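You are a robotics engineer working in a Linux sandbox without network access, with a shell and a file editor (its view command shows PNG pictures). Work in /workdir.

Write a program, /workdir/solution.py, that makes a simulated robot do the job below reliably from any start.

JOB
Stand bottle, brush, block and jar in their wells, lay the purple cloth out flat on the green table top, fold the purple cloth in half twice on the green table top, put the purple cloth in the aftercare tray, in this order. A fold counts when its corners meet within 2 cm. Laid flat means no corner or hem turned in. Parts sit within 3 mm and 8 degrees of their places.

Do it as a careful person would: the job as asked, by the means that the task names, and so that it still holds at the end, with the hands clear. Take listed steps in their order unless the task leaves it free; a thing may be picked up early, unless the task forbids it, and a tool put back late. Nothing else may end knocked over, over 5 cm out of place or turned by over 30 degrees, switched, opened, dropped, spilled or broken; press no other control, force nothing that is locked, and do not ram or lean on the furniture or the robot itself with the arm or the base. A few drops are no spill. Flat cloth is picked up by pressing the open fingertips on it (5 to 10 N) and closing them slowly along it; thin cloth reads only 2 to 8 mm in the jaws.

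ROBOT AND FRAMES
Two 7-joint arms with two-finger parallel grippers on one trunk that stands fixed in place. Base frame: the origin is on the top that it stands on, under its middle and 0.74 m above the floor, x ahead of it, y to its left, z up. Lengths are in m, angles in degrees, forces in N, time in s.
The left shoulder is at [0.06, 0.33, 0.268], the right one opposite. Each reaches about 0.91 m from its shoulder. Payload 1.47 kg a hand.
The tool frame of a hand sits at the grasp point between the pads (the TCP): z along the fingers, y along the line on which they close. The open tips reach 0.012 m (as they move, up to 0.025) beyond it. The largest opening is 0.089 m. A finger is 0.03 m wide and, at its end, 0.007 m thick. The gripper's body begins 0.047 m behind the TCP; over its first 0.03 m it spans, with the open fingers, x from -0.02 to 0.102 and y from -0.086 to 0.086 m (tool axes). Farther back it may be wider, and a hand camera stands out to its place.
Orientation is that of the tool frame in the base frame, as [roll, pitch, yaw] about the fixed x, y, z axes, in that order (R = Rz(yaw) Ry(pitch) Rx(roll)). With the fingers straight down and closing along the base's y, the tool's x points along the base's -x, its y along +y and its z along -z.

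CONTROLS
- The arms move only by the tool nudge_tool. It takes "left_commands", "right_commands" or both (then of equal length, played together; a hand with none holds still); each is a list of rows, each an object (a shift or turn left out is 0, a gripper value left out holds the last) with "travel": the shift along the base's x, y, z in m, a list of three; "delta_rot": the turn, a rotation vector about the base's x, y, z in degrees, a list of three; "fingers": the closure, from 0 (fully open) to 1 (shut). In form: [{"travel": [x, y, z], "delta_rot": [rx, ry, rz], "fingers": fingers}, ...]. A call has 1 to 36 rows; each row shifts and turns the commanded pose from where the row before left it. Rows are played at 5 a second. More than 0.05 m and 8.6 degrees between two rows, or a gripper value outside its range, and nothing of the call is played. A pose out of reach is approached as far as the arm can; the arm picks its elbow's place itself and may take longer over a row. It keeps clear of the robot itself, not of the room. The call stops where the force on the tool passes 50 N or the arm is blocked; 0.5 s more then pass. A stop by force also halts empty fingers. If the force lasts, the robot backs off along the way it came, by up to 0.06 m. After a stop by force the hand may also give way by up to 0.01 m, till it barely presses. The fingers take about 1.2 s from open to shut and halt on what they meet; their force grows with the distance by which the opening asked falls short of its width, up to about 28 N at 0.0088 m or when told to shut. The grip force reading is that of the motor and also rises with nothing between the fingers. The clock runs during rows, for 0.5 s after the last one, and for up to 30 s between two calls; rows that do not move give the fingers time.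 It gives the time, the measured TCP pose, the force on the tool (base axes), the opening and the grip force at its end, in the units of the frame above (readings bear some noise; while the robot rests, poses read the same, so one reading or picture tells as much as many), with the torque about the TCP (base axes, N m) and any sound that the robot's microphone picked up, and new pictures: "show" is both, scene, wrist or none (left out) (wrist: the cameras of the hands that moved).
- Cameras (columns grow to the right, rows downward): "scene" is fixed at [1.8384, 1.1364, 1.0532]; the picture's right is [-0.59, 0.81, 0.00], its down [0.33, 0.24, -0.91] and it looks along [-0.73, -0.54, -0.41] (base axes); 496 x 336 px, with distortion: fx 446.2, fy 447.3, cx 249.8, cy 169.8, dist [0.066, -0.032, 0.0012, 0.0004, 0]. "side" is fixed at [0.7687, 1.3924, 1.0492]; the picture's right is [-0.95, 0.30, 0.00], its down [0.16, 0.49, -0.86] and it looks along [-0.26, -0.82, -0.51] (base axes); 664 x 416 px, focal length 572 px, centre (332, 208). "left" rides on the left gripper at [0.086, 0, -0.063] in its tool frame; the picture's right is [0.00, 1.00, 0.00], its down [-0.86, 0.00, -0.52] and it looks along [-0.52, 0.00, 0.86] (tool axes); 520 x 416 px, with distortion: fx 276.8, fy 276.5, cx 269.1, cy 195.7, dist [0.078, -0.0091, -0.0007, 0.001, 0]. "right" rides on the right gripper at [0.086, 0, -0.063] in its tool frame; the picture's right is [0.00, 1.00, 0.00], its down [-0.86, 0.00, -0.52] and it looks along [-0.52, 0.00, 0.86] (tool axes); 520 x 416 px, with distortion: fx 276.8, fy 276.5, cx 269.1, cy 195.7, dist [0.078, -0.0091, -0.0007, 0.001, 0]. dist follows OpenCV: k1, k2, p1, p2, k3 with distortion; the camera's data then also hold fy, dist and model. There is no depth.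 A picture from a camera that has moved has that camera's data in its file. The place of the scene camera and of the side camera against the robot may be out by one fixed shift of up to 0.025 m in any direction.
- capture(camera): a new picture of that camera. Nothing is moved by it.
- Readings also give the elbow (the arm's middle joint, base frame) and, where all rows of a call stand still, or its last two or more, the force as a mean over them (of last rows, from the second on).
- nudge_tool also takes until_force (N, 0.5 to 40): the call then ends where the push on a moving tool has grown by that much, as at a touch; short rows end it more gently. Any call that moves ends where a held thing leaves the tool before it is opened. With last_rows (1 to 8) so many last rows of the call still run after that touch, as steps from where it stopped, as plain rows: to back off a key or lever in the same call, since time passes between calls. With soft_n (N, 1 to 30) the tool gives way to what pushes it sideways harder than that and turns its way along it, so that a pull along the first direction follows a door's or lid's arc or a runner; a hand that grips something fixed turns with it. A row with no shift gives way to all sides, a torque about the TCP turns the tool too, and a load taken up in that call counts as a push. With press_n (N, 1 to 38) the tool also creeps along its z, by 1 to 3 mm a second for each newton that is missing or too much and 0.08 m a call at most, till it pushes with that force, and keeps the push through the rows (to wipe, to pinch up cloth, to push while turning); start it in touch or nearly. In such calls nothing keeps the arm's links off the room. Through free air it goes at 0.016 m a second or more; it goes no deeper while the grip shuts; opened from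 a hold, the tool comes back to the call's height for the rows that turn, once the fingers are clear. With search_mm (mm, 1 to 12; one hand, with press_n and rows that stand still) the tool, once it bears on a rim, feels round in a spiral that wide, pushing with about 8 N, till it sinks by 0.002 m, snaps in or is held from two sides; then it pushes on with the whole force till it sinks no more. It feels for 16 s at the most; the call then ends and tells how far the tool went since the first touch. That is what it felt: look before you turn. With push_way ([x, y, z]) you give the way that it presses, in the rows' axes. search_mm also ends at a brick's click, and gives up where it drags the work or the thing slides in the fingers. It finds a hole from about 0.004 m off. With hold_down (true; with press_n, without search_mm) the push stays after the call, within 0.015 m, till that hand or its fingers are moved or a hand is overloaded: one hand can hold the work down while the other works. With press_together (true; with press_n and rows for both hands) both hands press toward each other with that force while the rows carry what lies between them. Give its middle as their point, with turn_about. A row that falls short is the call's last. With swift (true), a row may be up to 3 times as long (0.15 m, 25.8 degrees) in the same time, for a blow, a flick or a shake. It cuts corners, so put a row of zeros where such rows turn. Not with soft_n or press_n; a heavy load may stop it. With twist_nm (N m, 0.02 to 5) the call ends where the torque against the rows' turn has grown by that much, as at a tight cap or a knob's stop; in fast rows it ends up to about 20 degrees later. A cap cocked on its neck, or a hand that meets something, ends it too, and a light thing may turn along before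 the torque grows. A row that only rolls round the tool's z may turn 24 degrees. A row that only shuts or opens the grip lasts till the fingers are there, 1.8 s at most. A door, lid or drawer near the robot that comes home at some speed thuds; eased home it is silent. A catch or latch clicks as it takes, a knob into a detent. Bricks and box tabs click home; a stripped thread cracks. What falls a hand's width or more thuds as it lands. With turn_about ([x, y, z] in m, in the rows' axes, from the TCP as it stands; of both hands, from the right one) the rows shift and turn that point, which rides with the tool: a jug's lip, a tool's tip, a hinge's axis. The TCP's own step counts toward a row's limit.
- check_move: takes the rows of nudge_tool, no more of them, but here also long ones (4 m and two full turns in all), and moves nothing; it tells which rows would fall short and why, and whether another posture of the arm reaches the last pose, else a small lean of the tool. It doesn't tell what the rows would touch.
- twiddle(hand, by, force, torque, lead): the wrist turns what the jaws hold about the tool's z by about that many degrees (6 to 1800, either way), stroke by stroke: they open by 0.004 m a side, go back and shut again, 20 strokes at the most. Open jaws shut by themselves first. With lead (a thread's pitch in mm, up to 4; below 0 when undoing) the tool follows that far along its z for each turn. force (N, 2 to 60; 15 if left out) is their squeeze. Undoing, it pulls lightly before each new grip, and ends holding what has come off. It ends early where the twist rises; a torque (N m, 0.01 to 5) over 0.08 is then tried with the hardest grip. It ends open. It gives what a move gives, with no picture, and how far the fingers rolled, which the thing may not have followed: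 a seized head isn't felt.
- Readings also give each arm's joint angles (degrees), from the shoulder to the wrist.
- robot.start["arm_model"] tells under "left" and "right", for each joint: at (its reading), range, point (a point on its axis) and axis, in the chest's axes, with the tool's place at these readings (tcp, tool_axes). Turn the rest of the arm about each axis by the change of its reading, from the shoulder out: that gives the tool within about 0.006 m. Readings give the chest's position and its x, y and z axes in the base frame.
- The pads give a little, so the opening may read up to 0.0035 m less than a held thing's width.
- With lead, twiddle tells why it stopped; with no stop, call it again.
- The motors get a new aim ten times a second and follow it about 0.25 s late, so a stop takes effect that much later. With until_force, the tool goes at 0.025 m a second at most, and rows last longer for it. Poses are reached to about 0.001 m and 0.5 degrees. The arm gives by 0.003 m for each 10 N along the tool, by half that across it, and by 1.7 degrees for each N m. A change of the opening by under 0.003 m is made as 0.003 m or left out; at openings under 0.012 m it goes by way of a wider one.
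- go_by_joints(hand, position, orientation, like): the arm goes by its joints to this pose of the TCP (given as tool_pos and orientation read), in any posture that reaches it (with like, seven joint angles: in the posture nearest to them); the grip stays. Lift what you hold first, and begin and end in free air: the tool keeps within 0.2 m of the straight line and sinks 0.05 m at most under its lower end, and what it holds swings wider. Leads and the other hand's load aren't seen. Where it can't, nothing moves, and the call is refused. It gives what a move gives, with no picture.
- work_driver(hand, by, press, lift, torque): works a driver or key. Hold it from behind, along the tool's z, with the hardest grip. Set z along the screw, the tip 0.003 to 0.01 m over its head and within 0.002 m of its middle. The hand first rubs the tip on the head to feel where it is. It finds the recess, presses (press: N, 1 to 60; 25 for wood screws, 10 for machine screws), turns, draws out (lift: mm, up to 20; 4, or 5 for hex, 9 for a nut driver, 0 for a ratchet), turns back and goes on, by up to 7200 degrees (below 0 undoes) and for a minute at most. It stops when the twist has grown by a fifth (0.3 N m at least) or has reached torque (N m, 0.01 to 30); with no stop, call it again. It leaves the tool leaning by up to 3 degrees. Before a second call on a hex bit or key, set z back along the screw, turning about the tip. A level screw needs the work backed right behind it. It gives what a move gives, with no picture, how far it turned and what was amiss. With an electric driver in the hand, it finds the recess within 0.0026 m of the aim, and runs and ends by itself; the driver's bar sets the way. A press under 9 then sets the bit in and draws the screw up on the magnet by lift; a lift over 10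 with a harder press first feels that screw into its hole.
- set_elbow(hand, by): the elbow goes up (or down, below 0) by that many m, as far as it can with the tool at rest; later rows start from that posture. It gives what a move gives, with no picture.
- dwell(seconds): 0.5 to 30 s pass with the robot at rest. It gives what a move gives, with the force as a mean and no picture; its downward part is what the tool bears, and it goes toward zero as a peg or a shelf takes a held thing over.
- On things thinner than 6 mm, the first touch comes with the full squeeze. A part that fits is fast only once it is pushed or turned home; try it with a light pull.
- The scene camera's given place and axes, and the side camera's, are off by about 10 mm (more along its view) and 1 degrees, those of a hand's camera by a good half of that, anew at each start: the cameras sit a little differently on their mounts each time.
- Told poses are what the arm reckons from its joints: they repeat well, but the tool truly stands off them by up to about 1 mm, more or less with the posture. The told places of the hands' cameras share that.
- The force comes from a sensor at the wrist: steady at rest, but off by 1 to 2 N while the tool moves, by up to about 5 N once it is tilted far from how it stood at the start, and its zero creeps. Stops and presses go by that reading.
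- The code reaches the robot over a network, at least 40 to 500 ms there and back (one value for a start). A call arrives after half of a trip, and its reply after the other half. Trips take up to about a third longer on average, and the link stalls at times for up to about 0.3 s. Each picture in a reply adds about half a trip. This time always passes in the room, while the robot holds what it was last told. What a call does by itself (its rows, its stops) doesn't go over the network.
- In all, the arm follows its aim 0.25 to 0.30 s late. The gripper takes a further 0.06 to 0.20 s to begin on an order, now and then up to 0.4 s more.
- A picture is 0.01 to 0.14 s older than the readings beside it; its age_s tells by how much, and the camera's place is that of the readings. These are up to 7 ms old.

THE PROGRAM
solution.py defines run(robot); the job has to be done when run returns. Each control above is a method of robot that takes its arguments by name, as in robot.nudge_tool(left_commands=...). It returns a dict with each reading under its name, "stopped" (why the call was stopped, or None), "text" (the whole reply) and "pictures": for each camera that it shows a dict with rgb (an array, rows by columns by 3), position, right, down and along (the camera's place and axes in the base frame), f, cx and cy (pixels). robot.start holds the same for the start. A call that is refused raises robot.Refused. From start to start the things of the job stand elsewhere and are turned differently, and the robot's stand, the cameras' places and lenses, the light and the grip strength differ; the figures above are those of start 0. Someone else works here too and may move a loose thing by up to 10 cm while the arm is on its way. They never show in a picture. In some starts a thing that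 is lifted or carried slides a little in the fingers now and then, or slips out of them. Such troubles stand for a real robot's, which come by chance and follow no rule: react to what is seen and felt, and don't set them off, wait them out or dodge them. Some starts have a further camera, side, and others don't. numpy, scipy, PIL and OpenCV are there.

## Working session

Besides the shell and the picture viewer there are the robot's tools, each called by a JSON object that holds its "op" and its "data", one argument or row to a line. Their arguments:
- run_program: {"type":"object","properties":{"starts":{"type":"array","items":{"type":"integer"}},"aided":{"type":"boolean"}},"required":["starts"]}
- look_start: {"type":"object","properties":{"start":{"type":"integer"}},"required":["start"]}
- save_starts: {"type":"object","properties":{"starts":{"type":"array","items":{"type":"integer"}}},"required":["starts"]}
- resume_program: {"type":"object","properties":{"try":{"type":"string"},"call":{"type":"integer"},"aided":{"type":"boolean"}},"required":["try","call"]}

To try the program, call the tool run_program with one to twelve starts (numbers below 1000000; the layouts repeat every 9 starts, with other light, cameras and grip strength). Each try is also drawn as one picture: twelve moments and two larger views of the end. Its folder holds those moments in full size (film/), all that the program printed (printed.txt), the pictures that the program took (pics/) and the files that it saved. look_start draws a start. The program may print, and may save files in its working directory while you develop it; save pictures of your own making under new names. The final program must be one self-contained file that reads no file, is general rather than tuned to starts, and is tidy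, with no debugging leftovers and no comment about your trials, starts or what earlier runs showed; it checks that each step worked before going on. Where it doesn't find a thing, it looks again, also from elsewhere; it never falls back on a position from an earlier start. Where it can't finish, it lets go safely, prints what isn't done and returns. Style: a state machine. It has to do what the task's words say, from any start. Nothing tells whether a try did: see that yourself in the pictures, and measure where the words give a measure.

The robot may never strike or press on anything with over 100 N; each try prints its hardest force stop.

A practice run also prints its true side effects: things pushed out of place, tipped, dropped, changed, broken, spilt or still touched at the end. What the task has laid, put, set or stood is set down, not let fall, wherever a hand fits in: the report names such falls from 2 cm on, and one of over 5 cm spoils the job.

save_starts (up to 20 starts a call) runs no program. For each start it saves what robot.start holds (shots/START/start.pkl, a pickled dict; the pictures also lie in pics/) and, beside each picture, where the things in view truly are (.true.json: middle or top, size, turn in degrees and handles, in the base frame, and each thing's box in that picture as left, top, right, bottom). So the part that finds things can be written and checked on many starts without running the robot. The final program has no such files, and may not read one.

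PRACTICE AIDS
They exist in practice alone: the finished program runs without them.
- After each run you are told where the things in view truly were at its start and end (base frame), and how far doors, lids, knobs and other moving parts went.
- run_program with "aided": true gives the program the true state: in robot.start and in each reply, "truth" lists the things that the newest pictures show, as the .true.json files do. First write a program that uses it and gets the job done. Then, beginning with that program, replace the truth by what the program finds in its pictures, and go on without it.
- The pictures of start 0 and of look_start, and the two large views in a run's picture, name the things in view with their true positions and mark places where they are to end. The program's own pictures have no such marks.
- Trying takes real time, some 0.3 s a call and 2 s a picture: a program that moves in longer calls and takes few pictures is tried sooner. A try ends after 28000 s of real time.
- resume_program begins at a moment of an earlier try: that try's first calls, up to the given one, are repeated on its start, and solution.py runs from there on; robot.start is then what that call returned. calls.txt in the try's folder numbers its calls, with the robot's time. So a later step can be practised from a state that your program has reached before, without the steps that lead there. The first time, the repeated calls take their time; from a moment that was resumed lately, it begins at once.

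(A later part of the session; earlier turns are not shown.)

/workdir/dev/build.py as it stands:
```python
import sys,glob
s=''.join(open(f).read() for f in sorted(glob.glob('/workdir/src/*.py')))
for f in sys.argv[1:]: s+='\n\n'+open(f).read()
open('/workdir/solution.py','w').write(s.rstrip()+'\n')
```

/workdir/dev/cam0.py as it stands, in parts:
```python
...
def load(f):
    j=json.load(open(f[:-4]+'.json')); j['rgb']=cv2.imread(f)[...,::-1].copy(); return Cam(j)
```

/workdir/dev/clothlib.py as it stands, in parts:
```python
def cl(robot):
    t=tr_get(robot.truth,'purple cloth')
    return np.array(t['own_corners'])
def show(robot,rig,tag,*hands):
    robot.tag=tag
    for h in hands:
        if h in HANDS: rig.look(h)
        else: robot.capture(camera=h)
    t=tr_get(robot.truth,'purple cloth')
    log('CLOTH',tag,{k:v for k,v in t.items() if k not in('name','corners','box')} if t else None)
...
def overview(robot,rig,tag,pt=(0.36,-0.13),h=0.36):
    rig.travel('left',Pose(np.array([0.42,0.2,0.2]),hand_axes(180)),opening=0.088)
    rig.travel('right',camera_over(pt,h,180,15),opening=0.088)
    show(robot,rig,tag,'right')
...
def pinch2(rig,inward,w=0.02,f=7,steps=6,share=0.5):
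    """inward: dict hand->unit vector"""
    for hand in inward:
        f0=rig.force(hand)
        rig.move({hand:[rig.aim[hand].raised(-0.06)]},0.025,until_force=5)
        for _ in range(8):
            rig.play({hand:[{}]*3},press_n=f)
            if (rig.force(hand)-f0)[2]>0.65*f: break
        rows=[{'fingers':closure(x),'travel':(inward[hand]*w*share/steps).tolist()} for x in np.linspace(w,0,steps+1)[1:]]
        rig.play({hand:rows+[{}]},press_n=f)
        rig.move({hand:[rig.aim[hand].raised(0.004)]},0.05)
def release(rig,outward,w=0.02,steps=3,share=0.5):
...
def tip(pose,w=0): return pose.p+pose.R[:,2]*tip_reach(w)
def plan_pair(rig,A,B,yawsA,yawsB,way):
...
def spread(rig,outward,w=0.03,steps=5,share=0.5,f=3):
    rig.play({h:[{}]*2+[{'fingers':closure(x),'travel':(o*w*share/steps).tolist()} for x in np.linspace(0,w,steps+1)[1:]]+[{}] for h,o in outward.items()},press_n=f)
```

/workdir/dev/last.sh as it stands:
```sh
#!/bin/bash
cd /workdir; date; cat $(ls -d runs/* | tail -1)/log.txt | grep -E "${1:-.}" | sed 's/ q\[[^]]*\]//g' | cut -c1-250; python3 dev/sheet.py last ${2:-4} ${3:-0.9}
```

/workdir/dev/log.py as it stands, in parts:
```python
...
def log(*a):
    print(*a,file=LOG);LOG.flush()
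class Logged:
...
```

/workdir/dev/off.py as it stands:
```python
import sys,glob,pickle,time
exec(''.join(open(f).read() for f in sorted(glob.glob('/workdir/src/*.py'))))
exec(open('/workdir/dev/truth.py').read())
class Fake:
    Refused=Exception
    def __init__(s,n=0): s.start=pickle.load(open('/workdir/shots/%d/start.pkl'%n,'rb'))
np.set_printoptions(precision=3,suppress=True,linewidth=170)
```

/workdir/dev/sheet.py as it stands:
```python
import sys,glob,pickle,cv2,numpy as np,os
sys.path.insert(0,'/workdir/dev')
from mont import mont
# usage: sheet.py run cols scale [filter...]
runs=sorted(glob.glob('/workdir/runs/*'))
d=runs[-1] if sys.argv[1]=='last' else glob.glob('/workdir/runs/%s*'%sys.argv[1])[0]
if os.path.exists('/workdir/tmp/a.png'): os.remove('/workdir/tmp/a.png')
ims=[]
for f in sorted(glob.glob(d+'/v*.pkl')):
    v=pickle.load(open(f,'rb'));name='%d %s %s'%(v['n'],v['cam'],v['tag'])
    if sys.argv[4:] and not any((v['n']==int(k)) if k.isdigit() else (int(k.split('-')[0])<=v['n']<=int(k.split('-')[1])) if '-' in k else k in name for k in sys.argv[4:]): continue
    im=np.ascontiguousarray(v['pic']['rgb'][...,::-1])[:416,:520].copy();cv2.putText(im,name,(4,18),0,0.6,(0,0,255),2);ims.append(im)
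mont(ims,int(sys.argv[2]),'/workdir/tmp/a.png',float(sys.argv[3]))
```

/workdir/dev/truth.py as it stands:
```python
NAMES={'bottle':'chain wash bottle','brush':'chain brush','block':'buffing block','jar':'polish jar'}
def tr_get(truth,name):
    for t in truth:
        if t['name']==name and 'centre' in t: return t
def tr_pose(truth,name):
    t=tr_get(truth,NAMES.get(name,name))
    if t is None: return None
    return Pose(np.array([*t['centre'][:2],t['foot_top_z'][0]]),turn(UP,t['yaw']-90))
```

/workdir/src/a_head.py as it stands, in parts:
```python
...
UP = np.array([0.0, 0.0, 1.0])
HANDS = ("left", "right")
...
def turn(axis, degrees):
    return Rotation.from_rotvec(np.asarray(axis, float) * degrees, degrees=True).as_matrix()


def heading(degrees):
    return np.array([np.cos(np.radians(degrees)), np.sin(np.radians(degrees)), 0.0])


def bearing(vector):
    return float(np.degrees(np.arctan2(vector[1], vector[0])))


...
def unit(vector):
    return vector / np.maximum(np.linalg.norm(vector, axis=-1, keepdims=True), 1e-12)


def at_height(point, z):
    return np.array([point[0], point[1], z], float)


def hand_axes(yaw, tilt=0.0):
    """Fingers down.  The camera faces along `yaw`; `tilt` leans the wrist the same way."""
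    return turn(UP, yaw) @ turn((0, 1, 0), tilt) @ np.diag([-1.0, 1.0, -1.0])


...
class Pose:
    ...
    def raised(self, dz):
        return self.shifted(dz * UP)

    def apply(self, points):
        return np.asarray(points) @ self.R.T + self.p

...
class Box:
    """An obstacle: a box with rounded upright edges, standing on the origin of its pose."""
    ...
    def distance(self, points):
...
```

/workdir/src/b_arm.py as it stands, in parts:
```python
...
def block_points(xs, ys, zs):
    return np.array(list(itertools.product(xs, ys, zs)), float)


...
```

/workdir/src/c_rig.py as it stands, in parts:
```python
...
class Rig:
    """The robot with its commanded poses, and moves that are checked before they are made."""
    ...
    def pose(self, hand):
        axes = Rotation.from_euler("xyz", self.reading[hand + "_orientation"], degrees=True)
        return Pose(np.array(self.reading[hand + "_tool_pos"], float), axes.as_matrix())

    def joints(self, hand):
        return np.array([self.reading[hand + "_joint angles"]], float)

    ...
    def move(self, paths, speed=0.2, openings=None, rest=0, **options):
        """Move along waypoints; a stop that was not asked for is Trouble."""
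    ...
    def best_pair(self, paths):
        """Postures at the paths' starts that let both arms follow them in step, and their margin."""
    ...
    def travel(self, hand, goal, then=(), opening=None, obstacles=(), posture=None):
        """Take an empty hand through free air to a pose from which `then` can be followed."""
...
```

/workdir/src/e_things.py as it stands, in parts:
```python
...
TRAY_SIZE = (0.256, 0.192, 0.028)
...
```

```bash
/workdir/dev/last.sh . 3 1
```

```text
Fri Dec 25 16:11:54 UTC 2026
  #1 capture left start
CLOTH start {'centre': [0.341, 0.232, 0.013], 'top_z': 0.038, 'own_corners': [[0.457, 0.168, 0.001], [0.467, 0.328, 0.003], [0.196, 0.3, 0.001], [0.206, 0.143, 0.007]], 'lies_open': 0.62}
  #2 174s nudge  r p[0.4011, -0.4487, 0.2199] F[-0.1, -0.1, -0.1] w0.0883  
  #3 180s nudge  l p[0.3194, 0.1738, 0.0545] F[-0.4, 0.0, 0.5] w0.0320  
  #4 capture left hover
CLOTH hover {'centre': [0.341, 0.232, 0.013], 'top_z': 0.038, 'own_corners': [[0.457, 0.168, 0.001], [0.467, 0.328, 0.003], [0.196, 0.3, 0.001], [0.206, 0.143, 0.007]], 'lies_open': 0.62}
  #5 182s nudge {'until_force': 5} l p[0.32, 0.174, 0.032] F[-0.5, -0.1, 2.1] w0.0320 STOP stopped in row 8 (left hand): the force on the tool changed by as much as was asked 
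  #6 183s nudge {'press_n': 7} l p[0.3205, 0.1735, 0.0317] F[-2.0, 0.8, 8.3] w0.0324  
  #7 186s nudge {'press_n': 7} l p[0.3208, 0.1884, 0.0317] F[-0.8, -1.6, 7.1] w0.0028  
  #8 187s nudge  l p[0.319, 0.1905, 0.0329] F[-0.3, -0.3, 0.5] w0.0028  
  #9 189s nudge  l p[0.3209, 0.1741, 0.0741] F[-0.2, -0.3, 0.4] w0.0028  
  #10 capture left up
CLOTH up {'centre': [0.342, 0.225, 0.017], 'top_z': 0.06, 'own_corners': [[0.444, 0.164, 0.001], [0.467, 0.328, 0.003], [0.196, 0.3, 0.001], [0.26, 0.108, 0.006]], 'lies_open': 0.63}
  #11 195s nudge  l p[0.3817, -0.2395, 0.0281] F[-0.1, -0.1, 1.1] w0.0028  
  #12 capture left down
CLOTH down {'centre': [0.389, -0.134, 0.003], 'top_z': 0.02, 'own_corners': [[0.491, -0.159, 0.001], [0.506, 0.005, 0.003], [0.233, -0.027, 0.001], [0.358, -0.183, 0.001]], 'lies_open': 0.82}
  #13 197s nudge {'press_n': 3} l p[0.3815, -0.256, 0.028] F[-0.3, 0.7, 3.1] w0.0315  
  #14 199s nudge  l p[0.3807, -0.2558, 0.0765] F[-0.3, -0.1, 0.4] w0.0315  
  #15 capture left open
CLOTH open {'centre': [0.388, -0.144, 0.003], 'top_z': 0.021, 'own_corners': [[0.487, -0.175, 0.001], [0.507, -0.005, 0.003], [0.231, -0.035, 0.001], [0.362, -0.21, 0.001]], 'lies_open': 0.86}
  #16 203s nudge  l p[0.421, 0.2001, 0.2001] F[-0.3, 0.0, 0.4] w0.0883  
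  #17 206s go_by  r p[0.3981, -0.1306, 0.2772] F[0.0, -0.3, 0.1] w0.0883  
  #18 207s nudge  r p[0.3971, -0.1301, 0.2763] F[0.1, 0.2, 0.0] w0.0883  
  #19 capture right flat
CLOTH flat {'centre': [0.388, -0.144, 0.003], 'top_z': 0.021, 'own_corners': [[0.487, -0.175, 0.001], [0.507, -0.005, 0.003], [0.231, -0.035, 0.001], [0.362, -0.21, 0.001]], 'lies_open': 0.86}
```

View /workdir/tmp/a.png

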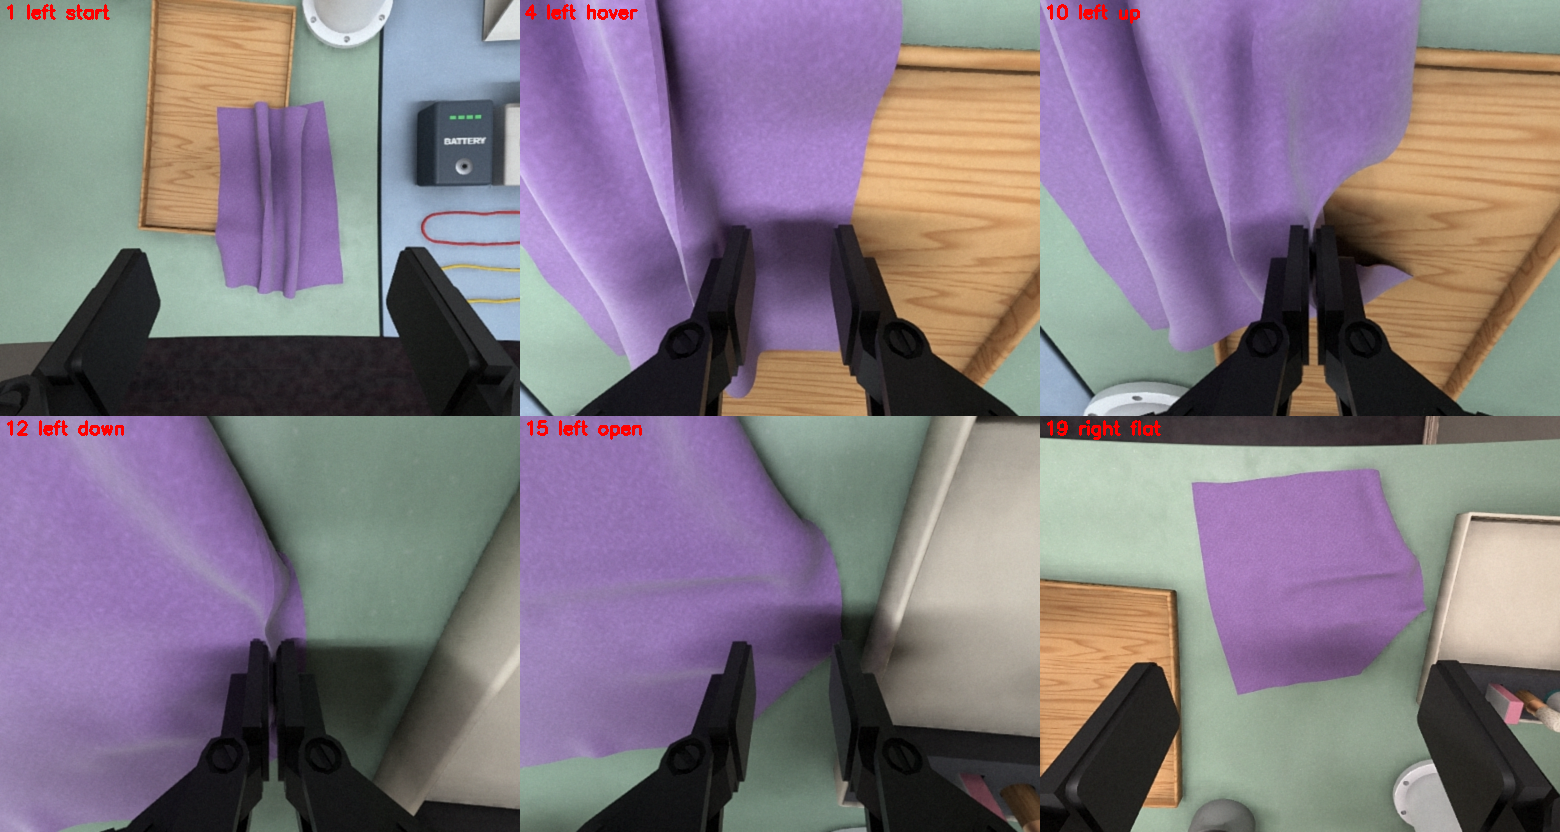

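```bash
cd /workdir && cat > dev/t_c7.py <<'E'
def run(robot):
    robot=Logged(robot);rig=Rig(robot)
    show(robot,rig,'start','right')
    C=cl(robot);w=0.028;Y=np.array([0,1.,0]);X=np.array([1.,0,0])
    d=unit(at_height(C[1]-C[2],0));o=np.cross(UP,d);a=bearing(d)
    A=at_height(C[2]+0.016*d-(0.004+w/2)*o,0);B=at_height(C[1]-0.016*d-(0.004+w/2)*o,0)
    s=np.linalg.norm(A-B)
    def bar(x,y,z): return (np.array([x-s/2,y,z]),np.array([x+s/2,y,z]),0,0)
    xc=0.37
    way=[(A+0.15*UP,B+0.15*UP,a,a),(A+0.015*UP,B+0.015*UP,a,a),(A+0.05*UP-0.02*o,B+0.05*UP-0.02*o,a,a),bar(xc,-0.15,0.28),bar(xc,-0.28,0.275),bar(xc,-0.25,0.23),bar(xc,-0.15,0.135),bar(xc,-0.07,0.035),bar(xc,-0.045,0.003)]
    q,P,ha,hb=plan_pair(rig,A,B,(0,180),(0,180),way)
    rig.travel('right',Pose(np.array([0.40,-0.45,0.22]),hand_axes(180)),opening=0.088)
    for h in ('left','right'):
        rig.travel(h,P[h][1],P[h][2:] ,opening=w,posture=q[h]) if 0 else rig.travel(h,P[h][1],[],opening=w,posture=q[h])
    log(rig.joints('left'),rig.joints('right'))
    show(robot,rig,'hover','left','right')
    pinch2(rig,{h:-o for h in HANDS},w,steps=8)
    rig.move({h:P[h][2:4] for h in HANDS},0.1,rest=2)
    show(robot,rig,'up','left','right')
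    rig.move({h:P[h][4:5] for h in HANDS},0.1,rest=2)
    show(robot,rig,'mid','scene')
    rig.move({h:P[h][5:] for h in HANDS},0.1,rest=2)
    show(robot,rig,'down','left','right')
    spread(rig,{h:Y for h in HANDS},w)
    rig.move({h:[rig.aim[h].raised(0.05)] for h in HANDS},0.08)
    show(robot,rig,'open','left','right')
    overview(robot,rig,'flat')
E
python3 dev/build.py dev/log.py dev/truth.py dev/clothlib.py dev/t_c7.py
```

```text
(no output)
```

{"op": "resume_program", "data": {
  "try": "015_start0",
  "call": 104,
  "aided": true
}}

```text
start 0: the program ran to its end; ended at 270 s after 35 calls; force stops 0; side effects: none; picture: runs/016_start0/film.png
truly, at the start (base frame, m): aftercare tray middle [0.339, -0.394, 0.014], turned 86.0 degrees; chain wash bottle middle [0.187, -0.213, 0.04], turned 103.0 degrees; chain brush middle [0.267, -0.153, 0.038], turned 98.0 degrees; buffing block middle [0.357, -0.254, 0.03], turned 100.0 degrees; polish jar middle [0.466, -0.193, 0.021], turned 91.0 degrees; purple cloth middle [0.341, 0.232, 0.013], its own corners [[0.457, 0.168, 0.001], [0.467, 0.328, 0.003], [0.196, 0.3, 0.001], [0.206, 0.143, 0.007]], 62% lying open; green table top top [0.185, -0.072, 0.0], turned -90.0 degrees; aftercare tray top [0.371, -0.396, 0.004], turned -94.0 degrees; wooden tray middle [0.228, 0.145, 0.009], turned 85.0 degrees
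truly, at the end (base frame, m): aftercare tray middle [0.338, -0.395, 0.014], turned 85.0 degrees; chain wash bottle middle [0.241, -0.455, 0.044], turned 57.0 degrees; chain brush middle [0.245, -0.412, 0.042], turned 78.0 degrees; buffing block middle [0.247, -0.375, 0.034], turned 86.0 degrees; polish jar middle [0.252, -0.327, 0.025], turned 91.0 degrees; purple cloth middle [0.366, -0.144, 0.003], its own corners [[0.503, -0.219, 0.002], [0.487, -0.052, 0.001], [0.229, -0.014, 0.002], [0.248, -0.222, 0.001]], 87% lying open; green table top top [0.185, -0.072, 0.0], turned -90.0 degrees; aftercare tray top [0.37, -0.398, 0.004], turned -95.0 degrees; wooden tray middle [0.228, 0.145, 0.009], turned 85.0 degrees; battery pack middle [0.27, 0.468, 0.025], turned 90.0 degrees; red lead middle [0.385, 0.538, 0.003]; yellow lead middle [0.465, 0.538, 0.003]; lens stand middle [0.269, 0.57, 0.055], turned 90.0 degrees
```

```bash
/workdir/dev/last.sh . 4 0.9
```

```text
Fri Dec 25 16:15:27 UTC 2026
  #1 capture right start
CLOTH start {'centre': [0.388, -0.144, 0.003], 'top_z': 0.021, 'own_corners': [[0.487, -0.175, 0.001], [0.507, -0.005, 0.003], [0.231, -0.035, 0.001], [0.362, -0.21, 0.001]], 'lies_open': 0.86}
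pair 0.009531149614602384 {'left': array([  55.36608856,   -4.64225475,    8.15637226,  131.48179832,
          0.82693105,   53.11127383, -110.80066242]), 'right': array([  75.33707126,   19.37363398,  -44.59509801,  107.72838515,
         15.73992236,   59.19261968, -162.01113749])} left
  #2 212s nudge  r p[0.4, -0.4494, 0.2204] F[0.1, -0.1, 0.4] w0.0883  
  #3 218s nudge  l p[0.2497, -0.0512, 0.0383] F[0.0, -0.2, 0.3] w0.0283  
  #4 222s go_by  r p[0.4933, -0.0254, 0.1696] F[0.0, -0.4, 0.0] w0.0883  
  #5 225s nudge  r p[0.4924, -0.0235, 0.0389] F[0.2, -0.3, 0.0] w0.0283  
[[  59.1   12.     4.3  138.2   -1.5   29.8 -109.2]] [[  65.    31.5  -31.7  113.3   24.7   42.1 -167.5]]
  #6 capture left hover
  #7 capture right hover
CLOTH hover {'centre': [0.388, -0.144, 0.003], 'top_z': 0.021, 'own_corners': [[0.487, -0.175, 0.001], [0.507, -0.005, 0.003], [0.231, -0.035, 0.001], [0.362, -0.21, 0.001]], 'lies_open': 0.86}
  #8 227s nudge {'until_force': 5} l p[0.2499, -0.0518, 0.0275] F[-0.1, -0.3, 1.7] w0.0283 STOP stopped in row 5 (left hand): the force on the tool changed by as much as was asked 
  #9 228s nudge {'press_n': 7} l p[0.2499, -0.0519, 0.0272] F[-0.2, 0.5, 6.8] w0.0283  
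  #10 231s nudge {'press_n': 7} l p[0.2524, -0.0653, 0.027] F[-0.2, 0.1, 6.0] w0.0021  
  #11 232s nudge  l p[0.2516, -0.0643, 0.0285] F[-0.1, -0.2, 0.4] w0.0021  
  #12 233s nudge {'until_force': 5} r p[0.493, -0.0239, 0.0273] F[0.1, -0.1, 1.0] w0.0283 STOP stopped in row 5 (right hand): the force on the tool changed by as much as was asked 
  #13 235s nudge {'press_n': 7} r p[0.4937, -0.0234, 0.0267] F[-1.4, -0.9, 7.2] w0.0283  
  #14 237s nudge {'press_n': 7} r p[0.4948, -0.0352, 0.0264] F[-0.3, 1.4, 6.9] w0.0023  
  #15 238s nudge  r p[0.4936, -0.0371, 0.0269] F[0.2, 0.1, 0.6] w0.0023  
  #16 243s nudge  l p[0.2471, -0.1503, 0.3044] F[-0.1, 0.0, 0.2] w0.0021 r p[0.4932, -0.1509, 0.3042] F[0.2, -0.4, -0.2] w0.0023  
  #17 capture left up
  #18 capture right up
CLOTH up {'centre': [0.365, -0.154, 0.171], 'top_z': 0.289, 'own_corners': [[0.499, -0.134, 0.04], [0.498, -0.146, 0.261], [0.225, -0.151, 0.275], [0.242, -0.156, 0.04]], 'lies_open': 0.15}
  #19 245s nudge  l p[0.247, -0.2315, 0.301] F[-0.2, 0.0, -0.1] w0.0021 r p[0.4932, -0.2412, 0.3008] F[0.0, -0.2, -0.2] w0.0023  
  #20 capture scene mid
CLOTH mid {'centre': [0.365, -0.238, 0.168], 'top_z': 0.286, 'own_corners': [[0.5, -0.234, 0.036], [0.498, -0.237, 0.258], [0.225, -0.232, 0.272], [0.252, -0.222, 0.036]], 'lies_open': 0.14}
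  #21 251s nudge  l p[0.2475, -0.0446, 0.0275] F[0.4, -0.8, 2.7] w0.0021 r p[0.4934, -0.044, 0.0281] F[-0.8, -0.9, 3.7] w0.0021  
  #22 capture left down
  #23 capture right down
CLOTH down {'centre': [0.368, -0.149, 0.004], 'top_z': 0.022, 'own_corners': [[0.507, -0.219, 0.002], [0.493, -0.056, 0.001], [0.223, -0.045, 0.001], [0.25, -0.23, 0.001]], 'lies_open': 0.82}
  #24 253s nudge {'press_n': 3} l p[0.2469, -0.0313, 0.0274] F[-0.1, -0.9, 2.9] w0.0276 r p[0.4931, -0.0306, 0.028] F[-0.1, -0.8, 2.7] w0.0281  
  #25 255s nudge  l p[0.247, -0.0303, 0.0764] F[-0.3, -0.2, 0.2] w0.0276 r p[0.493, -0.0304, 0.0769] F[0.0, -0.2, 0.2] w0.0281  
  #26 capture left open
  #27 capture right open
CLOTH open {'centre': [0.366, -0.144, 0.003], 'top_z': 0.022, 'own_corners': [[0.503, -0.219, 0.002], [0.487, -0.052, 0.001], [0.229, -0.014, 0.002], [0.248, -0.222, 0.001]], 'lies_open': 0.87}
  #28 257s nudge  l p[0.2468, -0.0306, 0.1609] F[-0.4, -0.1, 0.3] w0.0276  
  #29 259s go_by  l p[0.3602, 0.2481, 0.2504] F[-0.1, -0.1, 0.1] w0.0276  
  #30 262s go_by  l p[0.4202, 0.1998, 0.2001] F[-0.3, -0.3, 0.1] w0.0276  
  #31 263s nudge  l p[0.4199, 0.2003, 0.1999] F[-0.3, -0.1, 0.2] w0.0881  
  #32 265s nudge  r p[0.4927, -0.0311, 0.1702] F[-0.3, 0.2, 0.2] w0.0281  
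  #33 269s go_by  r p[0.3976, -0.1298, 0.2765] F[0.0, -0.2, 0.5] w0.0281  
  #34 270s nudge  r p[0.3977, -0.1301, 0.2768] F[0.0, -0.1, 0.1] w0.0883  
  #35 capture right flat
CLOTH flat {'centre': [0.366, -0.144, 0.003], 'top_z': 0.022, 'own_corners': [[0.503, -0.219, 0.002], [0.487, -0.052, 0.001], [0.229, -0.014, 0.002], [0.248, -0.222, 0.001]], 'lies_open': 0.87}
```

View /workdir/tmp/a.png

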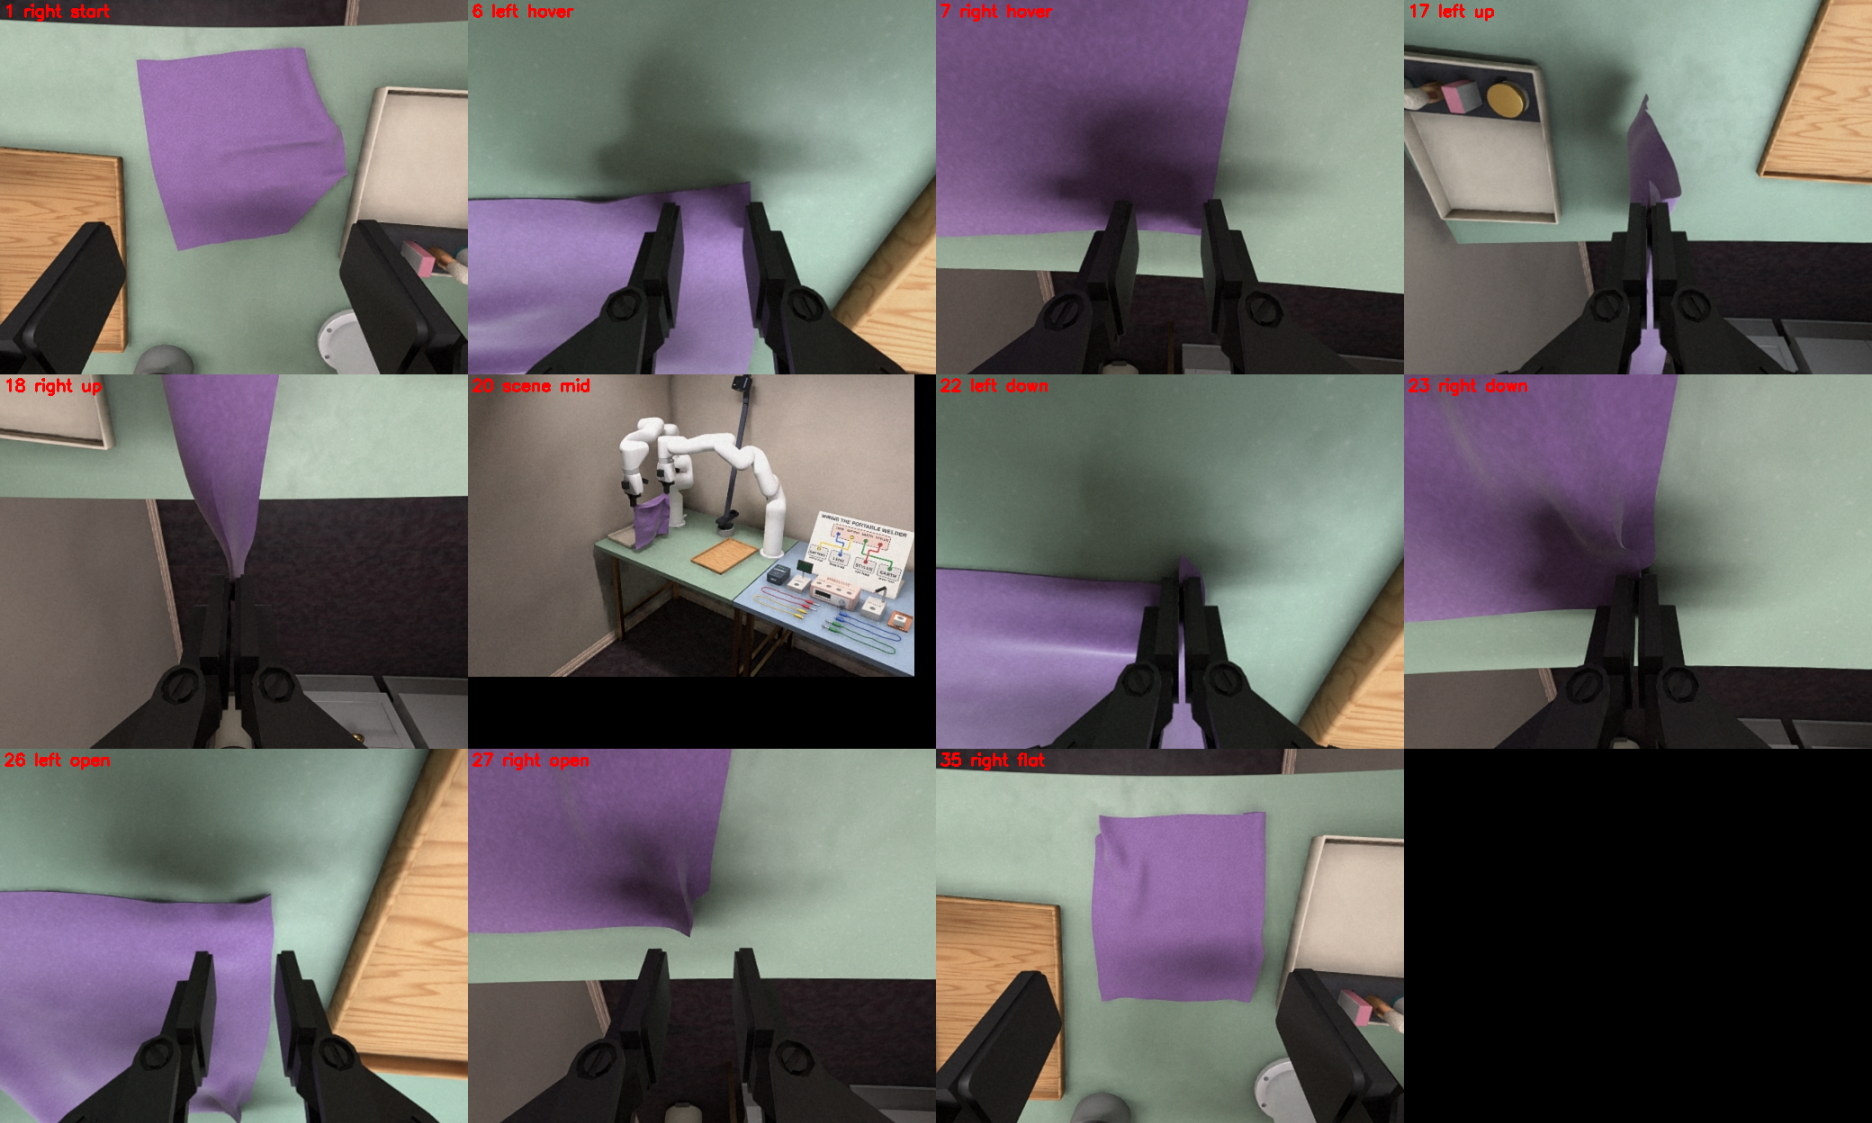

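```bash
cd /workdir && cat > tmp/r2.py <<'E'
exec(open('/workdir/dev/off.py').read())
import json
for s in range(9):
    T=[]
    for f in glob.glob('shots/%d/pics/*.true.json'%s):
        j=json.load(open(f)); T+= j if isinstance(j,list) else j['things']
    ob=[Box(tr_pose(T,'aftercare tray'),TRAY_SIZE),Box(tr_pose(T,'wooden tray'),(0.33,0.2,0.018))]
    e=np.linspace(-0.135,0.135,28);rim=np.vstack([block_points(e,(-0.135,0.135),(0.005,)),block_points((-0.135,0.135),e,(0.005,))])
    out=[]
    for x in (0.26,0.30,0.34,0.38):
        best=max((min(b.distance(Pose(np.array([x,y,0]),turn(UP,a)).apply(rim)).min() for b in ob),y,a) for y in np.arange(-0.2,-0.05,0.004) for a in range(-16,17,2))
        out.append('x%.2f: gap %.3f y%.3f a%d'%(x,*best))
    print(s,' | '.join(out))
E
python3 tmp/r2.py
cat > dev/t_c7.py <<'E'
def run(robot):
    robot=Logged(robot);rig=Rig(robot)
    show(robot,rig,'start','right')
    C=cl(robot);w=0.028;Y=np.array([0,1.,0]);X=np.array([1.,0,0])
    d=unit(at_height(C[1]-C[2],0));o=np.cross(UP,d);a=bearing(d)
    A=at_height(C[2]+0.008*d-(0.002+w/2)*o,0);B=at_height(C[1]-0.008*d-(-0.004+w/2)*o,0)
    s=np.linalg.norm(A-B)
    def bar(x,y,z,b,roll=0):
        c=np.array([x,y,z]);out={}
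        for h,k,yaw in (('left',-1,0),('right',1,180)):
            R=turn(heading(b),-roll)@hand_axes(b+yaw)
            out[h]=Pose(c+k*s/2*heading(b)-R[:,2]*0.0255,R)
        return out
    m=(A+B)/2;yc=-0.135
    way=[bar(*m[:2],0.15,a),bar(*m[:2],0.012,a),bar(*(m-0.02*o)[:2],0.05,a),bar(0.37,-0.1,0.2,-20),bar(0.33,yc,0.28,-60,10),bar(0.25,yc,0.28,-90,25),bar(0.15,yc,0.265,-90,30),bar(0.19,yc,0.22,-90,30),bar(0.32,yc,0.12,-90,15),bar(0.42,yc,0.035,-90),bar(0.48,yc,0.015,-90),bar(0.485,yc,0.002,-90)]
    P={h:[p[h] for p in way] for h in HANDS}
    q,m=rig.best_pair(P);log(q,m)
    rig.travel('right',Pose(np.array([0.40,-0.45,0.22]),hand_axes(180)),opening=0.088)
    for h in ('left','right'):
        rig.travel(h,P[h][1],P[h][2:],opening=w,posture=q[h])
    log(rig.joints('left'),rig.joints('right'))
    show(robot,rig,'hover','left','right')
    pinch2(rig,{'left':-o},w,steps=8)
    pinch2(rig,{'right':-o},w,steps=8)
    rig.move({h:P[h][2:6] for h in HANDS},0.1,rest=2)
    show(robot,rig,'up','left','right')
    log('RES',[(cl(robot)[i]-tip(rig.pose(h))).round(3) for i,h in ((2,'left'),(1,'right'))])
    rig.move({h:P[h][6:7] for h in HANDS},0.1,rest=2)
    show(robot,rig,'mid','scene')
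    rig.move({h:P[h][7:] for h in HANDS},0.1,rest=2)
    show(robot,rig,'down','left','right')
    spread(rig,{h:X for h in HANDS},w)
    rig.move({h:[rig.aim[h].raised(0.05)] for h in HANDS},0.08)
    show(robot,rig,'open','left','right')
    overview(robot,rig,'flat')
E
python3 dev/build.py dev/log.py dev/truth.py dev/clothlib.py dev/t_c7.py
```

```text
0 x0.26: gap 0.029 y-0.128 a-4 | x0.30: gap 0.030 y-0.128 a-4 | x0.34: gap 0.030 y-0.132 a-4 | x0.38: gap 0.029 y-0.136 a-4
1 x0.26: gap 0.023 y-0.104 a-8 | x0.30: gap 0.020 y-0.108 a-8 | x0.34: gap 0.021 y-0.124 a-2 | x0.38: gap 0.021 y-0.120 a-8
2 x0.26: gap 0.019 y-0.128 a-2 | x0.30: gap 0.019 y-0.128 a-2 | x0.34: gap 0.018 y-0.132 a-2 | x0.38: gap 0.020 y-0.132 a-2
3 x0.26: gap 0.067 y-0.084 a0 | x0.30: gap 0.067 y-0.084 a0 | x0.34: gap 0.067 y-0.084 a0 | x0.38: gap 0.067 y-0.084 a0
4 x0.26: gap 0.022 y-0.120 a4 | x0.30: gap 0.021 y-0.120 a4 | x0.34: gap 0.022 y-0.124 a0 | x0.38: gap 0.025 y-0.128 a-2
5 x0.26: gap 0.063 y-0.088 a2 | x0.30: gap 0.063 y-0.088 a2 | x0.34: gap 0.062 y-0.084 a2 | x0.38: gap 0.064 y-0.084 a2
6 x0.26: gap -0.002 y-0.152 a-6 | x0.30: gap -0.002 y-0.164 a-2 | x0.34: gap -0.002 y-0.164 a-2 | x0.38: gap -0.003 y-0.164 a-2
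7 x0.26: gap 0.025 y-0.132 a-6 | x0.30: gap 0.022 y-0.140 a-2 | x0.34: gap 0.022 y-0.148 a2 | x0.38: gap 0.020 y-0.144 a0
8 x0.26: gap 0.006 y-0.140 a8 | x0.30: gap 0.006 y-0.124 a14 | x0.34: gap 0.013 y-0.124 a12 | x0.38: gap 0.020 y-0.120 a12
```

{"op": "resume_program", "data": {
  "try": "015_start0",
  "call": 104,
  "aided": true
}}

```text
start 0: the program crashed; ended at 242 s after 17 calls; force stops 0; side effects: ck cloth is still touched; picture: runs/017_start0/film.png
truly, at the start (base frame, m): aftercare tray middle [0.339, -0.394, 0.014], turned 86.0 degrees; chain wash bottle middle [0.187, -0.213, 0.04], turned 103.0 degrees; chain brush middle [0.267, -0.153, 0.038], turned 98.0 degrees; buffing block middle [0.357, -0.254, 0.03], turned 100.0 degrees; polish jar middle [0.466, -0.193, 0.021], turned 91.0 degrees; purple cloth middle [0.341, 0.232, 0.013], its own corners [[0.457, 0.168, 0.001], [0.467, 0.328, 0.003], [0.196, 0.3, 0.001], [0.206, 0.143, 0.007]], 62% lying open; green table top top [0.185, -0.072, 0.0], turned -90.0 degrees; aftercare tray top [0.371, -0.396, 0.004], turned -94.0 degrees; wooden tray middle [0.228, 0.145, 0.009], turned 85.0 degrees
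truly, at the end (base frame, m): aftercare tray middle [0.338, -0.395, 0.014], turned 85.0 degrees; chain wash bottle middle [0.241, -0.455, 0.044], turned 57.0 degrees; chain brush middle [0.245, -0.412, 0.042], turned 78.0 degrees; buffing block middle [0.247, -0.375, 0.034], turned 86.0 degrees; polish jar middle [0.252, -0.327, 0.025], turned 91.0 degrees; purple cloth middle [0.259, -0.026, 0.111], its own corners [[0.254, -0.088, 0.001], [0.31, -0.016, 0.047], [0.255, -0.005, 0.279], [0.188, 0.004, 0.039]], 13% lying open; green table top top [0.185, -0.072, 0.0], turned -90.0 degrees; aftercare tray top [0.37, -0.398, 0.004], turned -95.0 degrees; wooden tray middle [0.228, 0.145, 0.009], turned 85.0 degrees
Traceback (most recent call last):
  File "solution.py", line 767, in run
    rig.move({h:P[h][2:6] for h in HANDS},0.1,rest=2)
    ~~~~~~~~^^^^^^^^^^^^^^^^^^^^^^^^^^^^^^^^^^^^^^^^^
  File "solution.py", line 353, in move
    raise Trouble(stop)
<run_path>.Trouble: stopped in row 28 (right hand): the held thing left the tool; the commanded pose is now the measured one
```

```bash
/workdir/dev/last.sh . 4 0.9
```

```text
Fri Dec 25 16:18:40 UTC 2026
  #1 capture right start
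CLOTH start {'centre': [0.388, -0.144, 0.003], 'top_z': 0.021, 'own_corners': [[0.487, -0.175, 0.001], [0.507, -0.005, 0.003], [0.231, -0.035, 0.001], [0.362, -0.21, 0.001]], 'lies_open': 0.86}
{'left': array([ 29.17080591,  28.45778449,  49.13136138,  98.60783515,
       156.34339792, -63.89657862,  91.72960037]), 'right': array([ 47.13152033,  16.32404019, -13.14217946, 105.56692107,
         4.29762154,  58.59273669,  26.05211929])} 0.00028090590469446395
  #2 211s nudge  r p[0.3995, -0.4487, 0.2205] F[0.0, -0.2, -0.1] w0.0883  
  #3 215s go_by  l p[0.2391, -0.0472, 0.1695] F[-0.2, -0.2, 0.4] w0.0883  
  #4 217s nudge  l p[0.2418, -0.047, 0.0377] F[-0.4, 0.0, 0.6] w0.0283  
  #5 220s go_by  r p[0.5009, -0.0195, 0.1698] F[0.3, -0.5, -0.2] w0.0883  
  #6 223s nudge  r p[0.5006, -0.0181, 0.0374] F[0.3, -0.3, 0.1] w0.0283  
[[ 36.4  39.2  40.2 106.1 146.2 -47.3 100.1]] [[ 43.8  28.9  -9.  112.2   7.   39.2  24.2]]
  #7 capture left hover
  #8 capture right hover
CLOTH hover {'centre': [0.388, -0.144, 0.003], 'top_z': 0.021, 'own_corners': [[0.487, -0.175, 0.001], [0.507, -0.005, 0.003], [0.231, -0.035, 0.001], [0.362, -0.21, 0.001]], 'lies_open': 0.86}
  #9 225s nudge {'until_force': 5} l p[0.2414, -0.0477, 0.0275] F[0.1, -0.1, 2.2] w0.0283 STOP stopped in row 5 (left hand): the force on the tool changed by as much as was asked 
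  #10 226s nudge {'press_n': 7} l p[0.2414, -0.048, 0.0272] F[-0.5, 0.8, 7.7] w0.0283  
  #11 229s nudge {'press_n': 7} l p[0.2432, -0.0608, 0.0269] F[-0.6, 1.3, 7.4] w0.0023  
  #12 230s nudge  l p[0.2432, -0.0607, 0.028] F[-0.2, -0.4, 0.6] w0.0023  
  #13 231s nudge {'until_force': 5} r p[0.5008, -0.0183, 0.027] F[-0.2, -0.3, 1.0] w0.0283 STOP stopped in row 5 (right hand): the force on the tool changed by as much as was asked 
  #14 233s nudge {'press_n': 7} r p[0.5014, -0.0177, 0.0267] F[-1.1, -0.7, 7.1] w0.0283  
  #15 235s nudge {'press_n': 7} r p[0.5033, -0.0291, 0.0265] F[-0.2, 1.5, 7.0] w0.0021  
  #16 236s nudge  r p[0.5019, -0.0314, 0.0264] F[0.3, 0.4, 2.2] w0.0016  
  #17 242s nudge  l p[0.2631, -0.008, 0.3043] F[-0.3, -0.3, 0.0] w0.0023 r p[0.3007, -0.261, 0.3029] F[0.3, -0.3, -0.2] w0.0000 STOP stopped in row 28 (right hand): the held thing left the tool 
```

View /workdir/tmp/a.png

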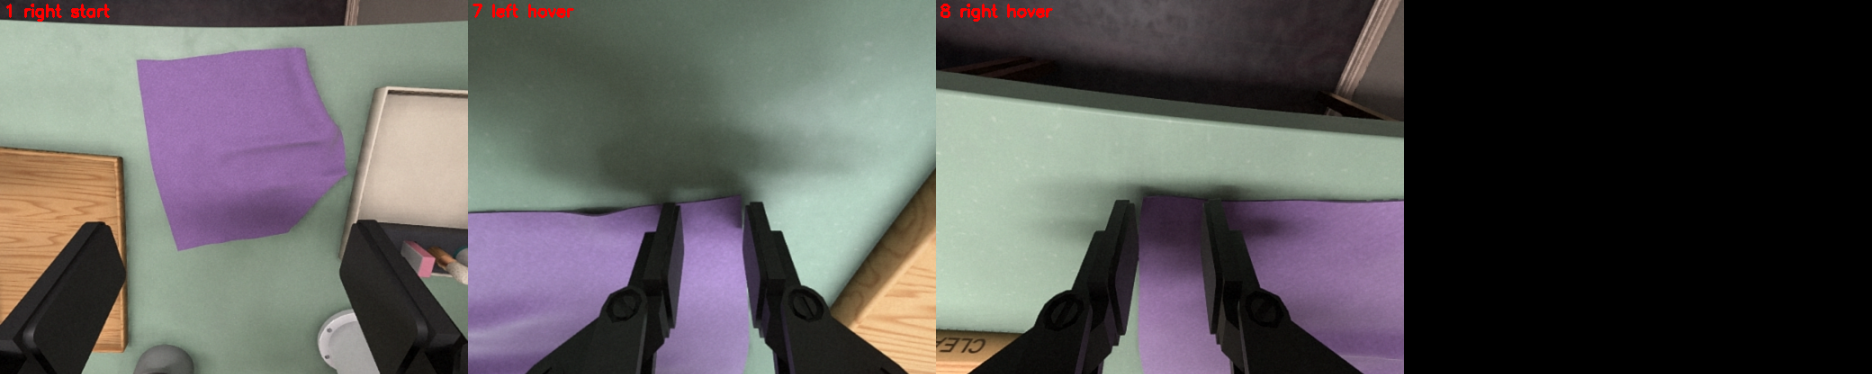

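```bash
cd /workdir && sed -i 's/w=0.028;Y/w=0.036;Y/; s/A=at_height(C\[2\]+0.008\*d-(0.002+w\/2)\*o,0);B=at_height(C\[1\]-0.008\*d-(-0.004+w\/2)\*o,0)/A=at_height(C[2]+0.011*d-(0.004+w\/2)*o,0);B=at_height(C[1]-0.011*d-(0.004+w\/2)*o,0)/; s/s=np.linalg.norm(A-B)/s=np.linalg.norm(A-B)-0.004/' dev/t_c7.py && sed -i 's/raised(0.004)\]},0.05)/raised(0.006)]},0.05)/' dev/clothlib.py
python3 dev/build.py dev/log.py dev/truth.py dev/clothlib.py dev/t_c7.py
```

```text
(no output)
```

{"op": "resume_program", "data": {
  "try": "015_start0",
  "call": 104,
  "aided": true
}}

```text
start 0: the program crashed; ended at 211 s after 2 calls; force stops 0; side effects: none; picture: runs/018_start0/film.png
truly, at the start (base frame, m): aftercare tray middle [0.339, -0.394, 0.014], turned 86.0 degrees; chain wash bottle middle [0.187, -0.213, 0.04], turned 103.0 degrees; chain brush middle [0.267, -0.153, 0.038], turned 98.0 degrees; buffing block middle [0.357, -0.254, 0.03], turned 100.0 degrees; polish jar middle [0.466, -0.193, 0.021], turned 91.0 degrees; purple cloth middle [0.341, 0.232, 0.013], its own corners [[0.457, 0.168, 0.001], [0.467, 0.328, 0.003], [0.196, 0.3, 0.001], [0.206, 0.143, 0.007]], 62% lying open; green table top top [0.185, -0.072, 0.0], turned -90.0 degrees; aftercare tray top [0.371, -0.396, 0.004], turned -94.0 degrees; wooden tray middle [0.228, 0.145, 0.009], turned 85.0 degrees
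truly, at the end (base frame, m): aftercare tray middle [0.338, -0.395, 0.014], turned 85.0 degrees; chain wash bottle middle [0.241, -0.455, 0.044], turned 57.0 degrees; chain brush middle [0.245, -0.412, 0.042], turned 78.0 degrees; buffing block middle [0.247, -0.375, 0.034], turned 86.0 degrees; polish jar middle [0.252, -0.327, 0.025], turned 91.0 degrees; purple cloth middle [0.388, -0.144, 0.003], its own corners [[0.487, -0.175, 0.001], [0.507, -0.005, 0.003], [0.231, -0.035, 0.001], [0.362, -0.21, 0.001]], 86% lying open; green table top top [0.185, -0.072, 0.0], turned -90.0 degrees; aftercare tray top [0.37, -0.398, 0.004], turned -95.0 degrees; wooden tray middle [0.228, 0.145, 0.009], turned 85.0 degrees; battery pack middle [0.27, 0.468, 0.025], turned 90.0 degrees; red lead middle [0.385, 0.538, 0.003]; yellow lead middle [0.465, 0.538, 0.003]; lens stand middle [0.269, 0.57, 0.055], turned 90.0 degrees
Traceback (most recent call last):
  File "solution.py", line 762, in run
    rig.travel(h,P[h][1],P[h][2:],opening=w,posture=q[h])
    ~~~~~~~~~~^^^^^^^^^^^^^^^^^^^^^^^^^^^^^^^^^^^^^^^^^^^
  File "solution.py", line 414, in travel
    raise Trouble(f"the {hand} arm has no clear posture there")
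<run_path>.Trouble: the left arm has no clear posture there
```

```bash
/workdir/dev/last.sh . 4 0.9
```

```text
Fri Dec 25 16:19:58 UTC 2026
  #1 capture right start
CLOTH start {'centre': [0.388, -0.144, 0.003], 'top_z': 0.021, 'own_corners': [[0.487, -0.175, 0.001], [0.507, -0.005, 0.003], [0.231, -0.035, 0.001], [0.362, -0.21, 0.001]], 'lies_open': 0.86}
{'left': array([ 30.47072433,  30.46314777,  48.43444446,  95.78916524,
       155.27091683, -65.05630439,  91.84212569]), 'right': array([ 47.89603201,  14.7660156 , -14.43838989, 107.77959071,
         4.30209659,  57.98032024,  25.42439581])} -0.0005205334305391034
  #2 211s nudge  r p[0.3995, -0.4487, 0.2205] F[0.0, -0.2, -0.1] w0.0883  
```

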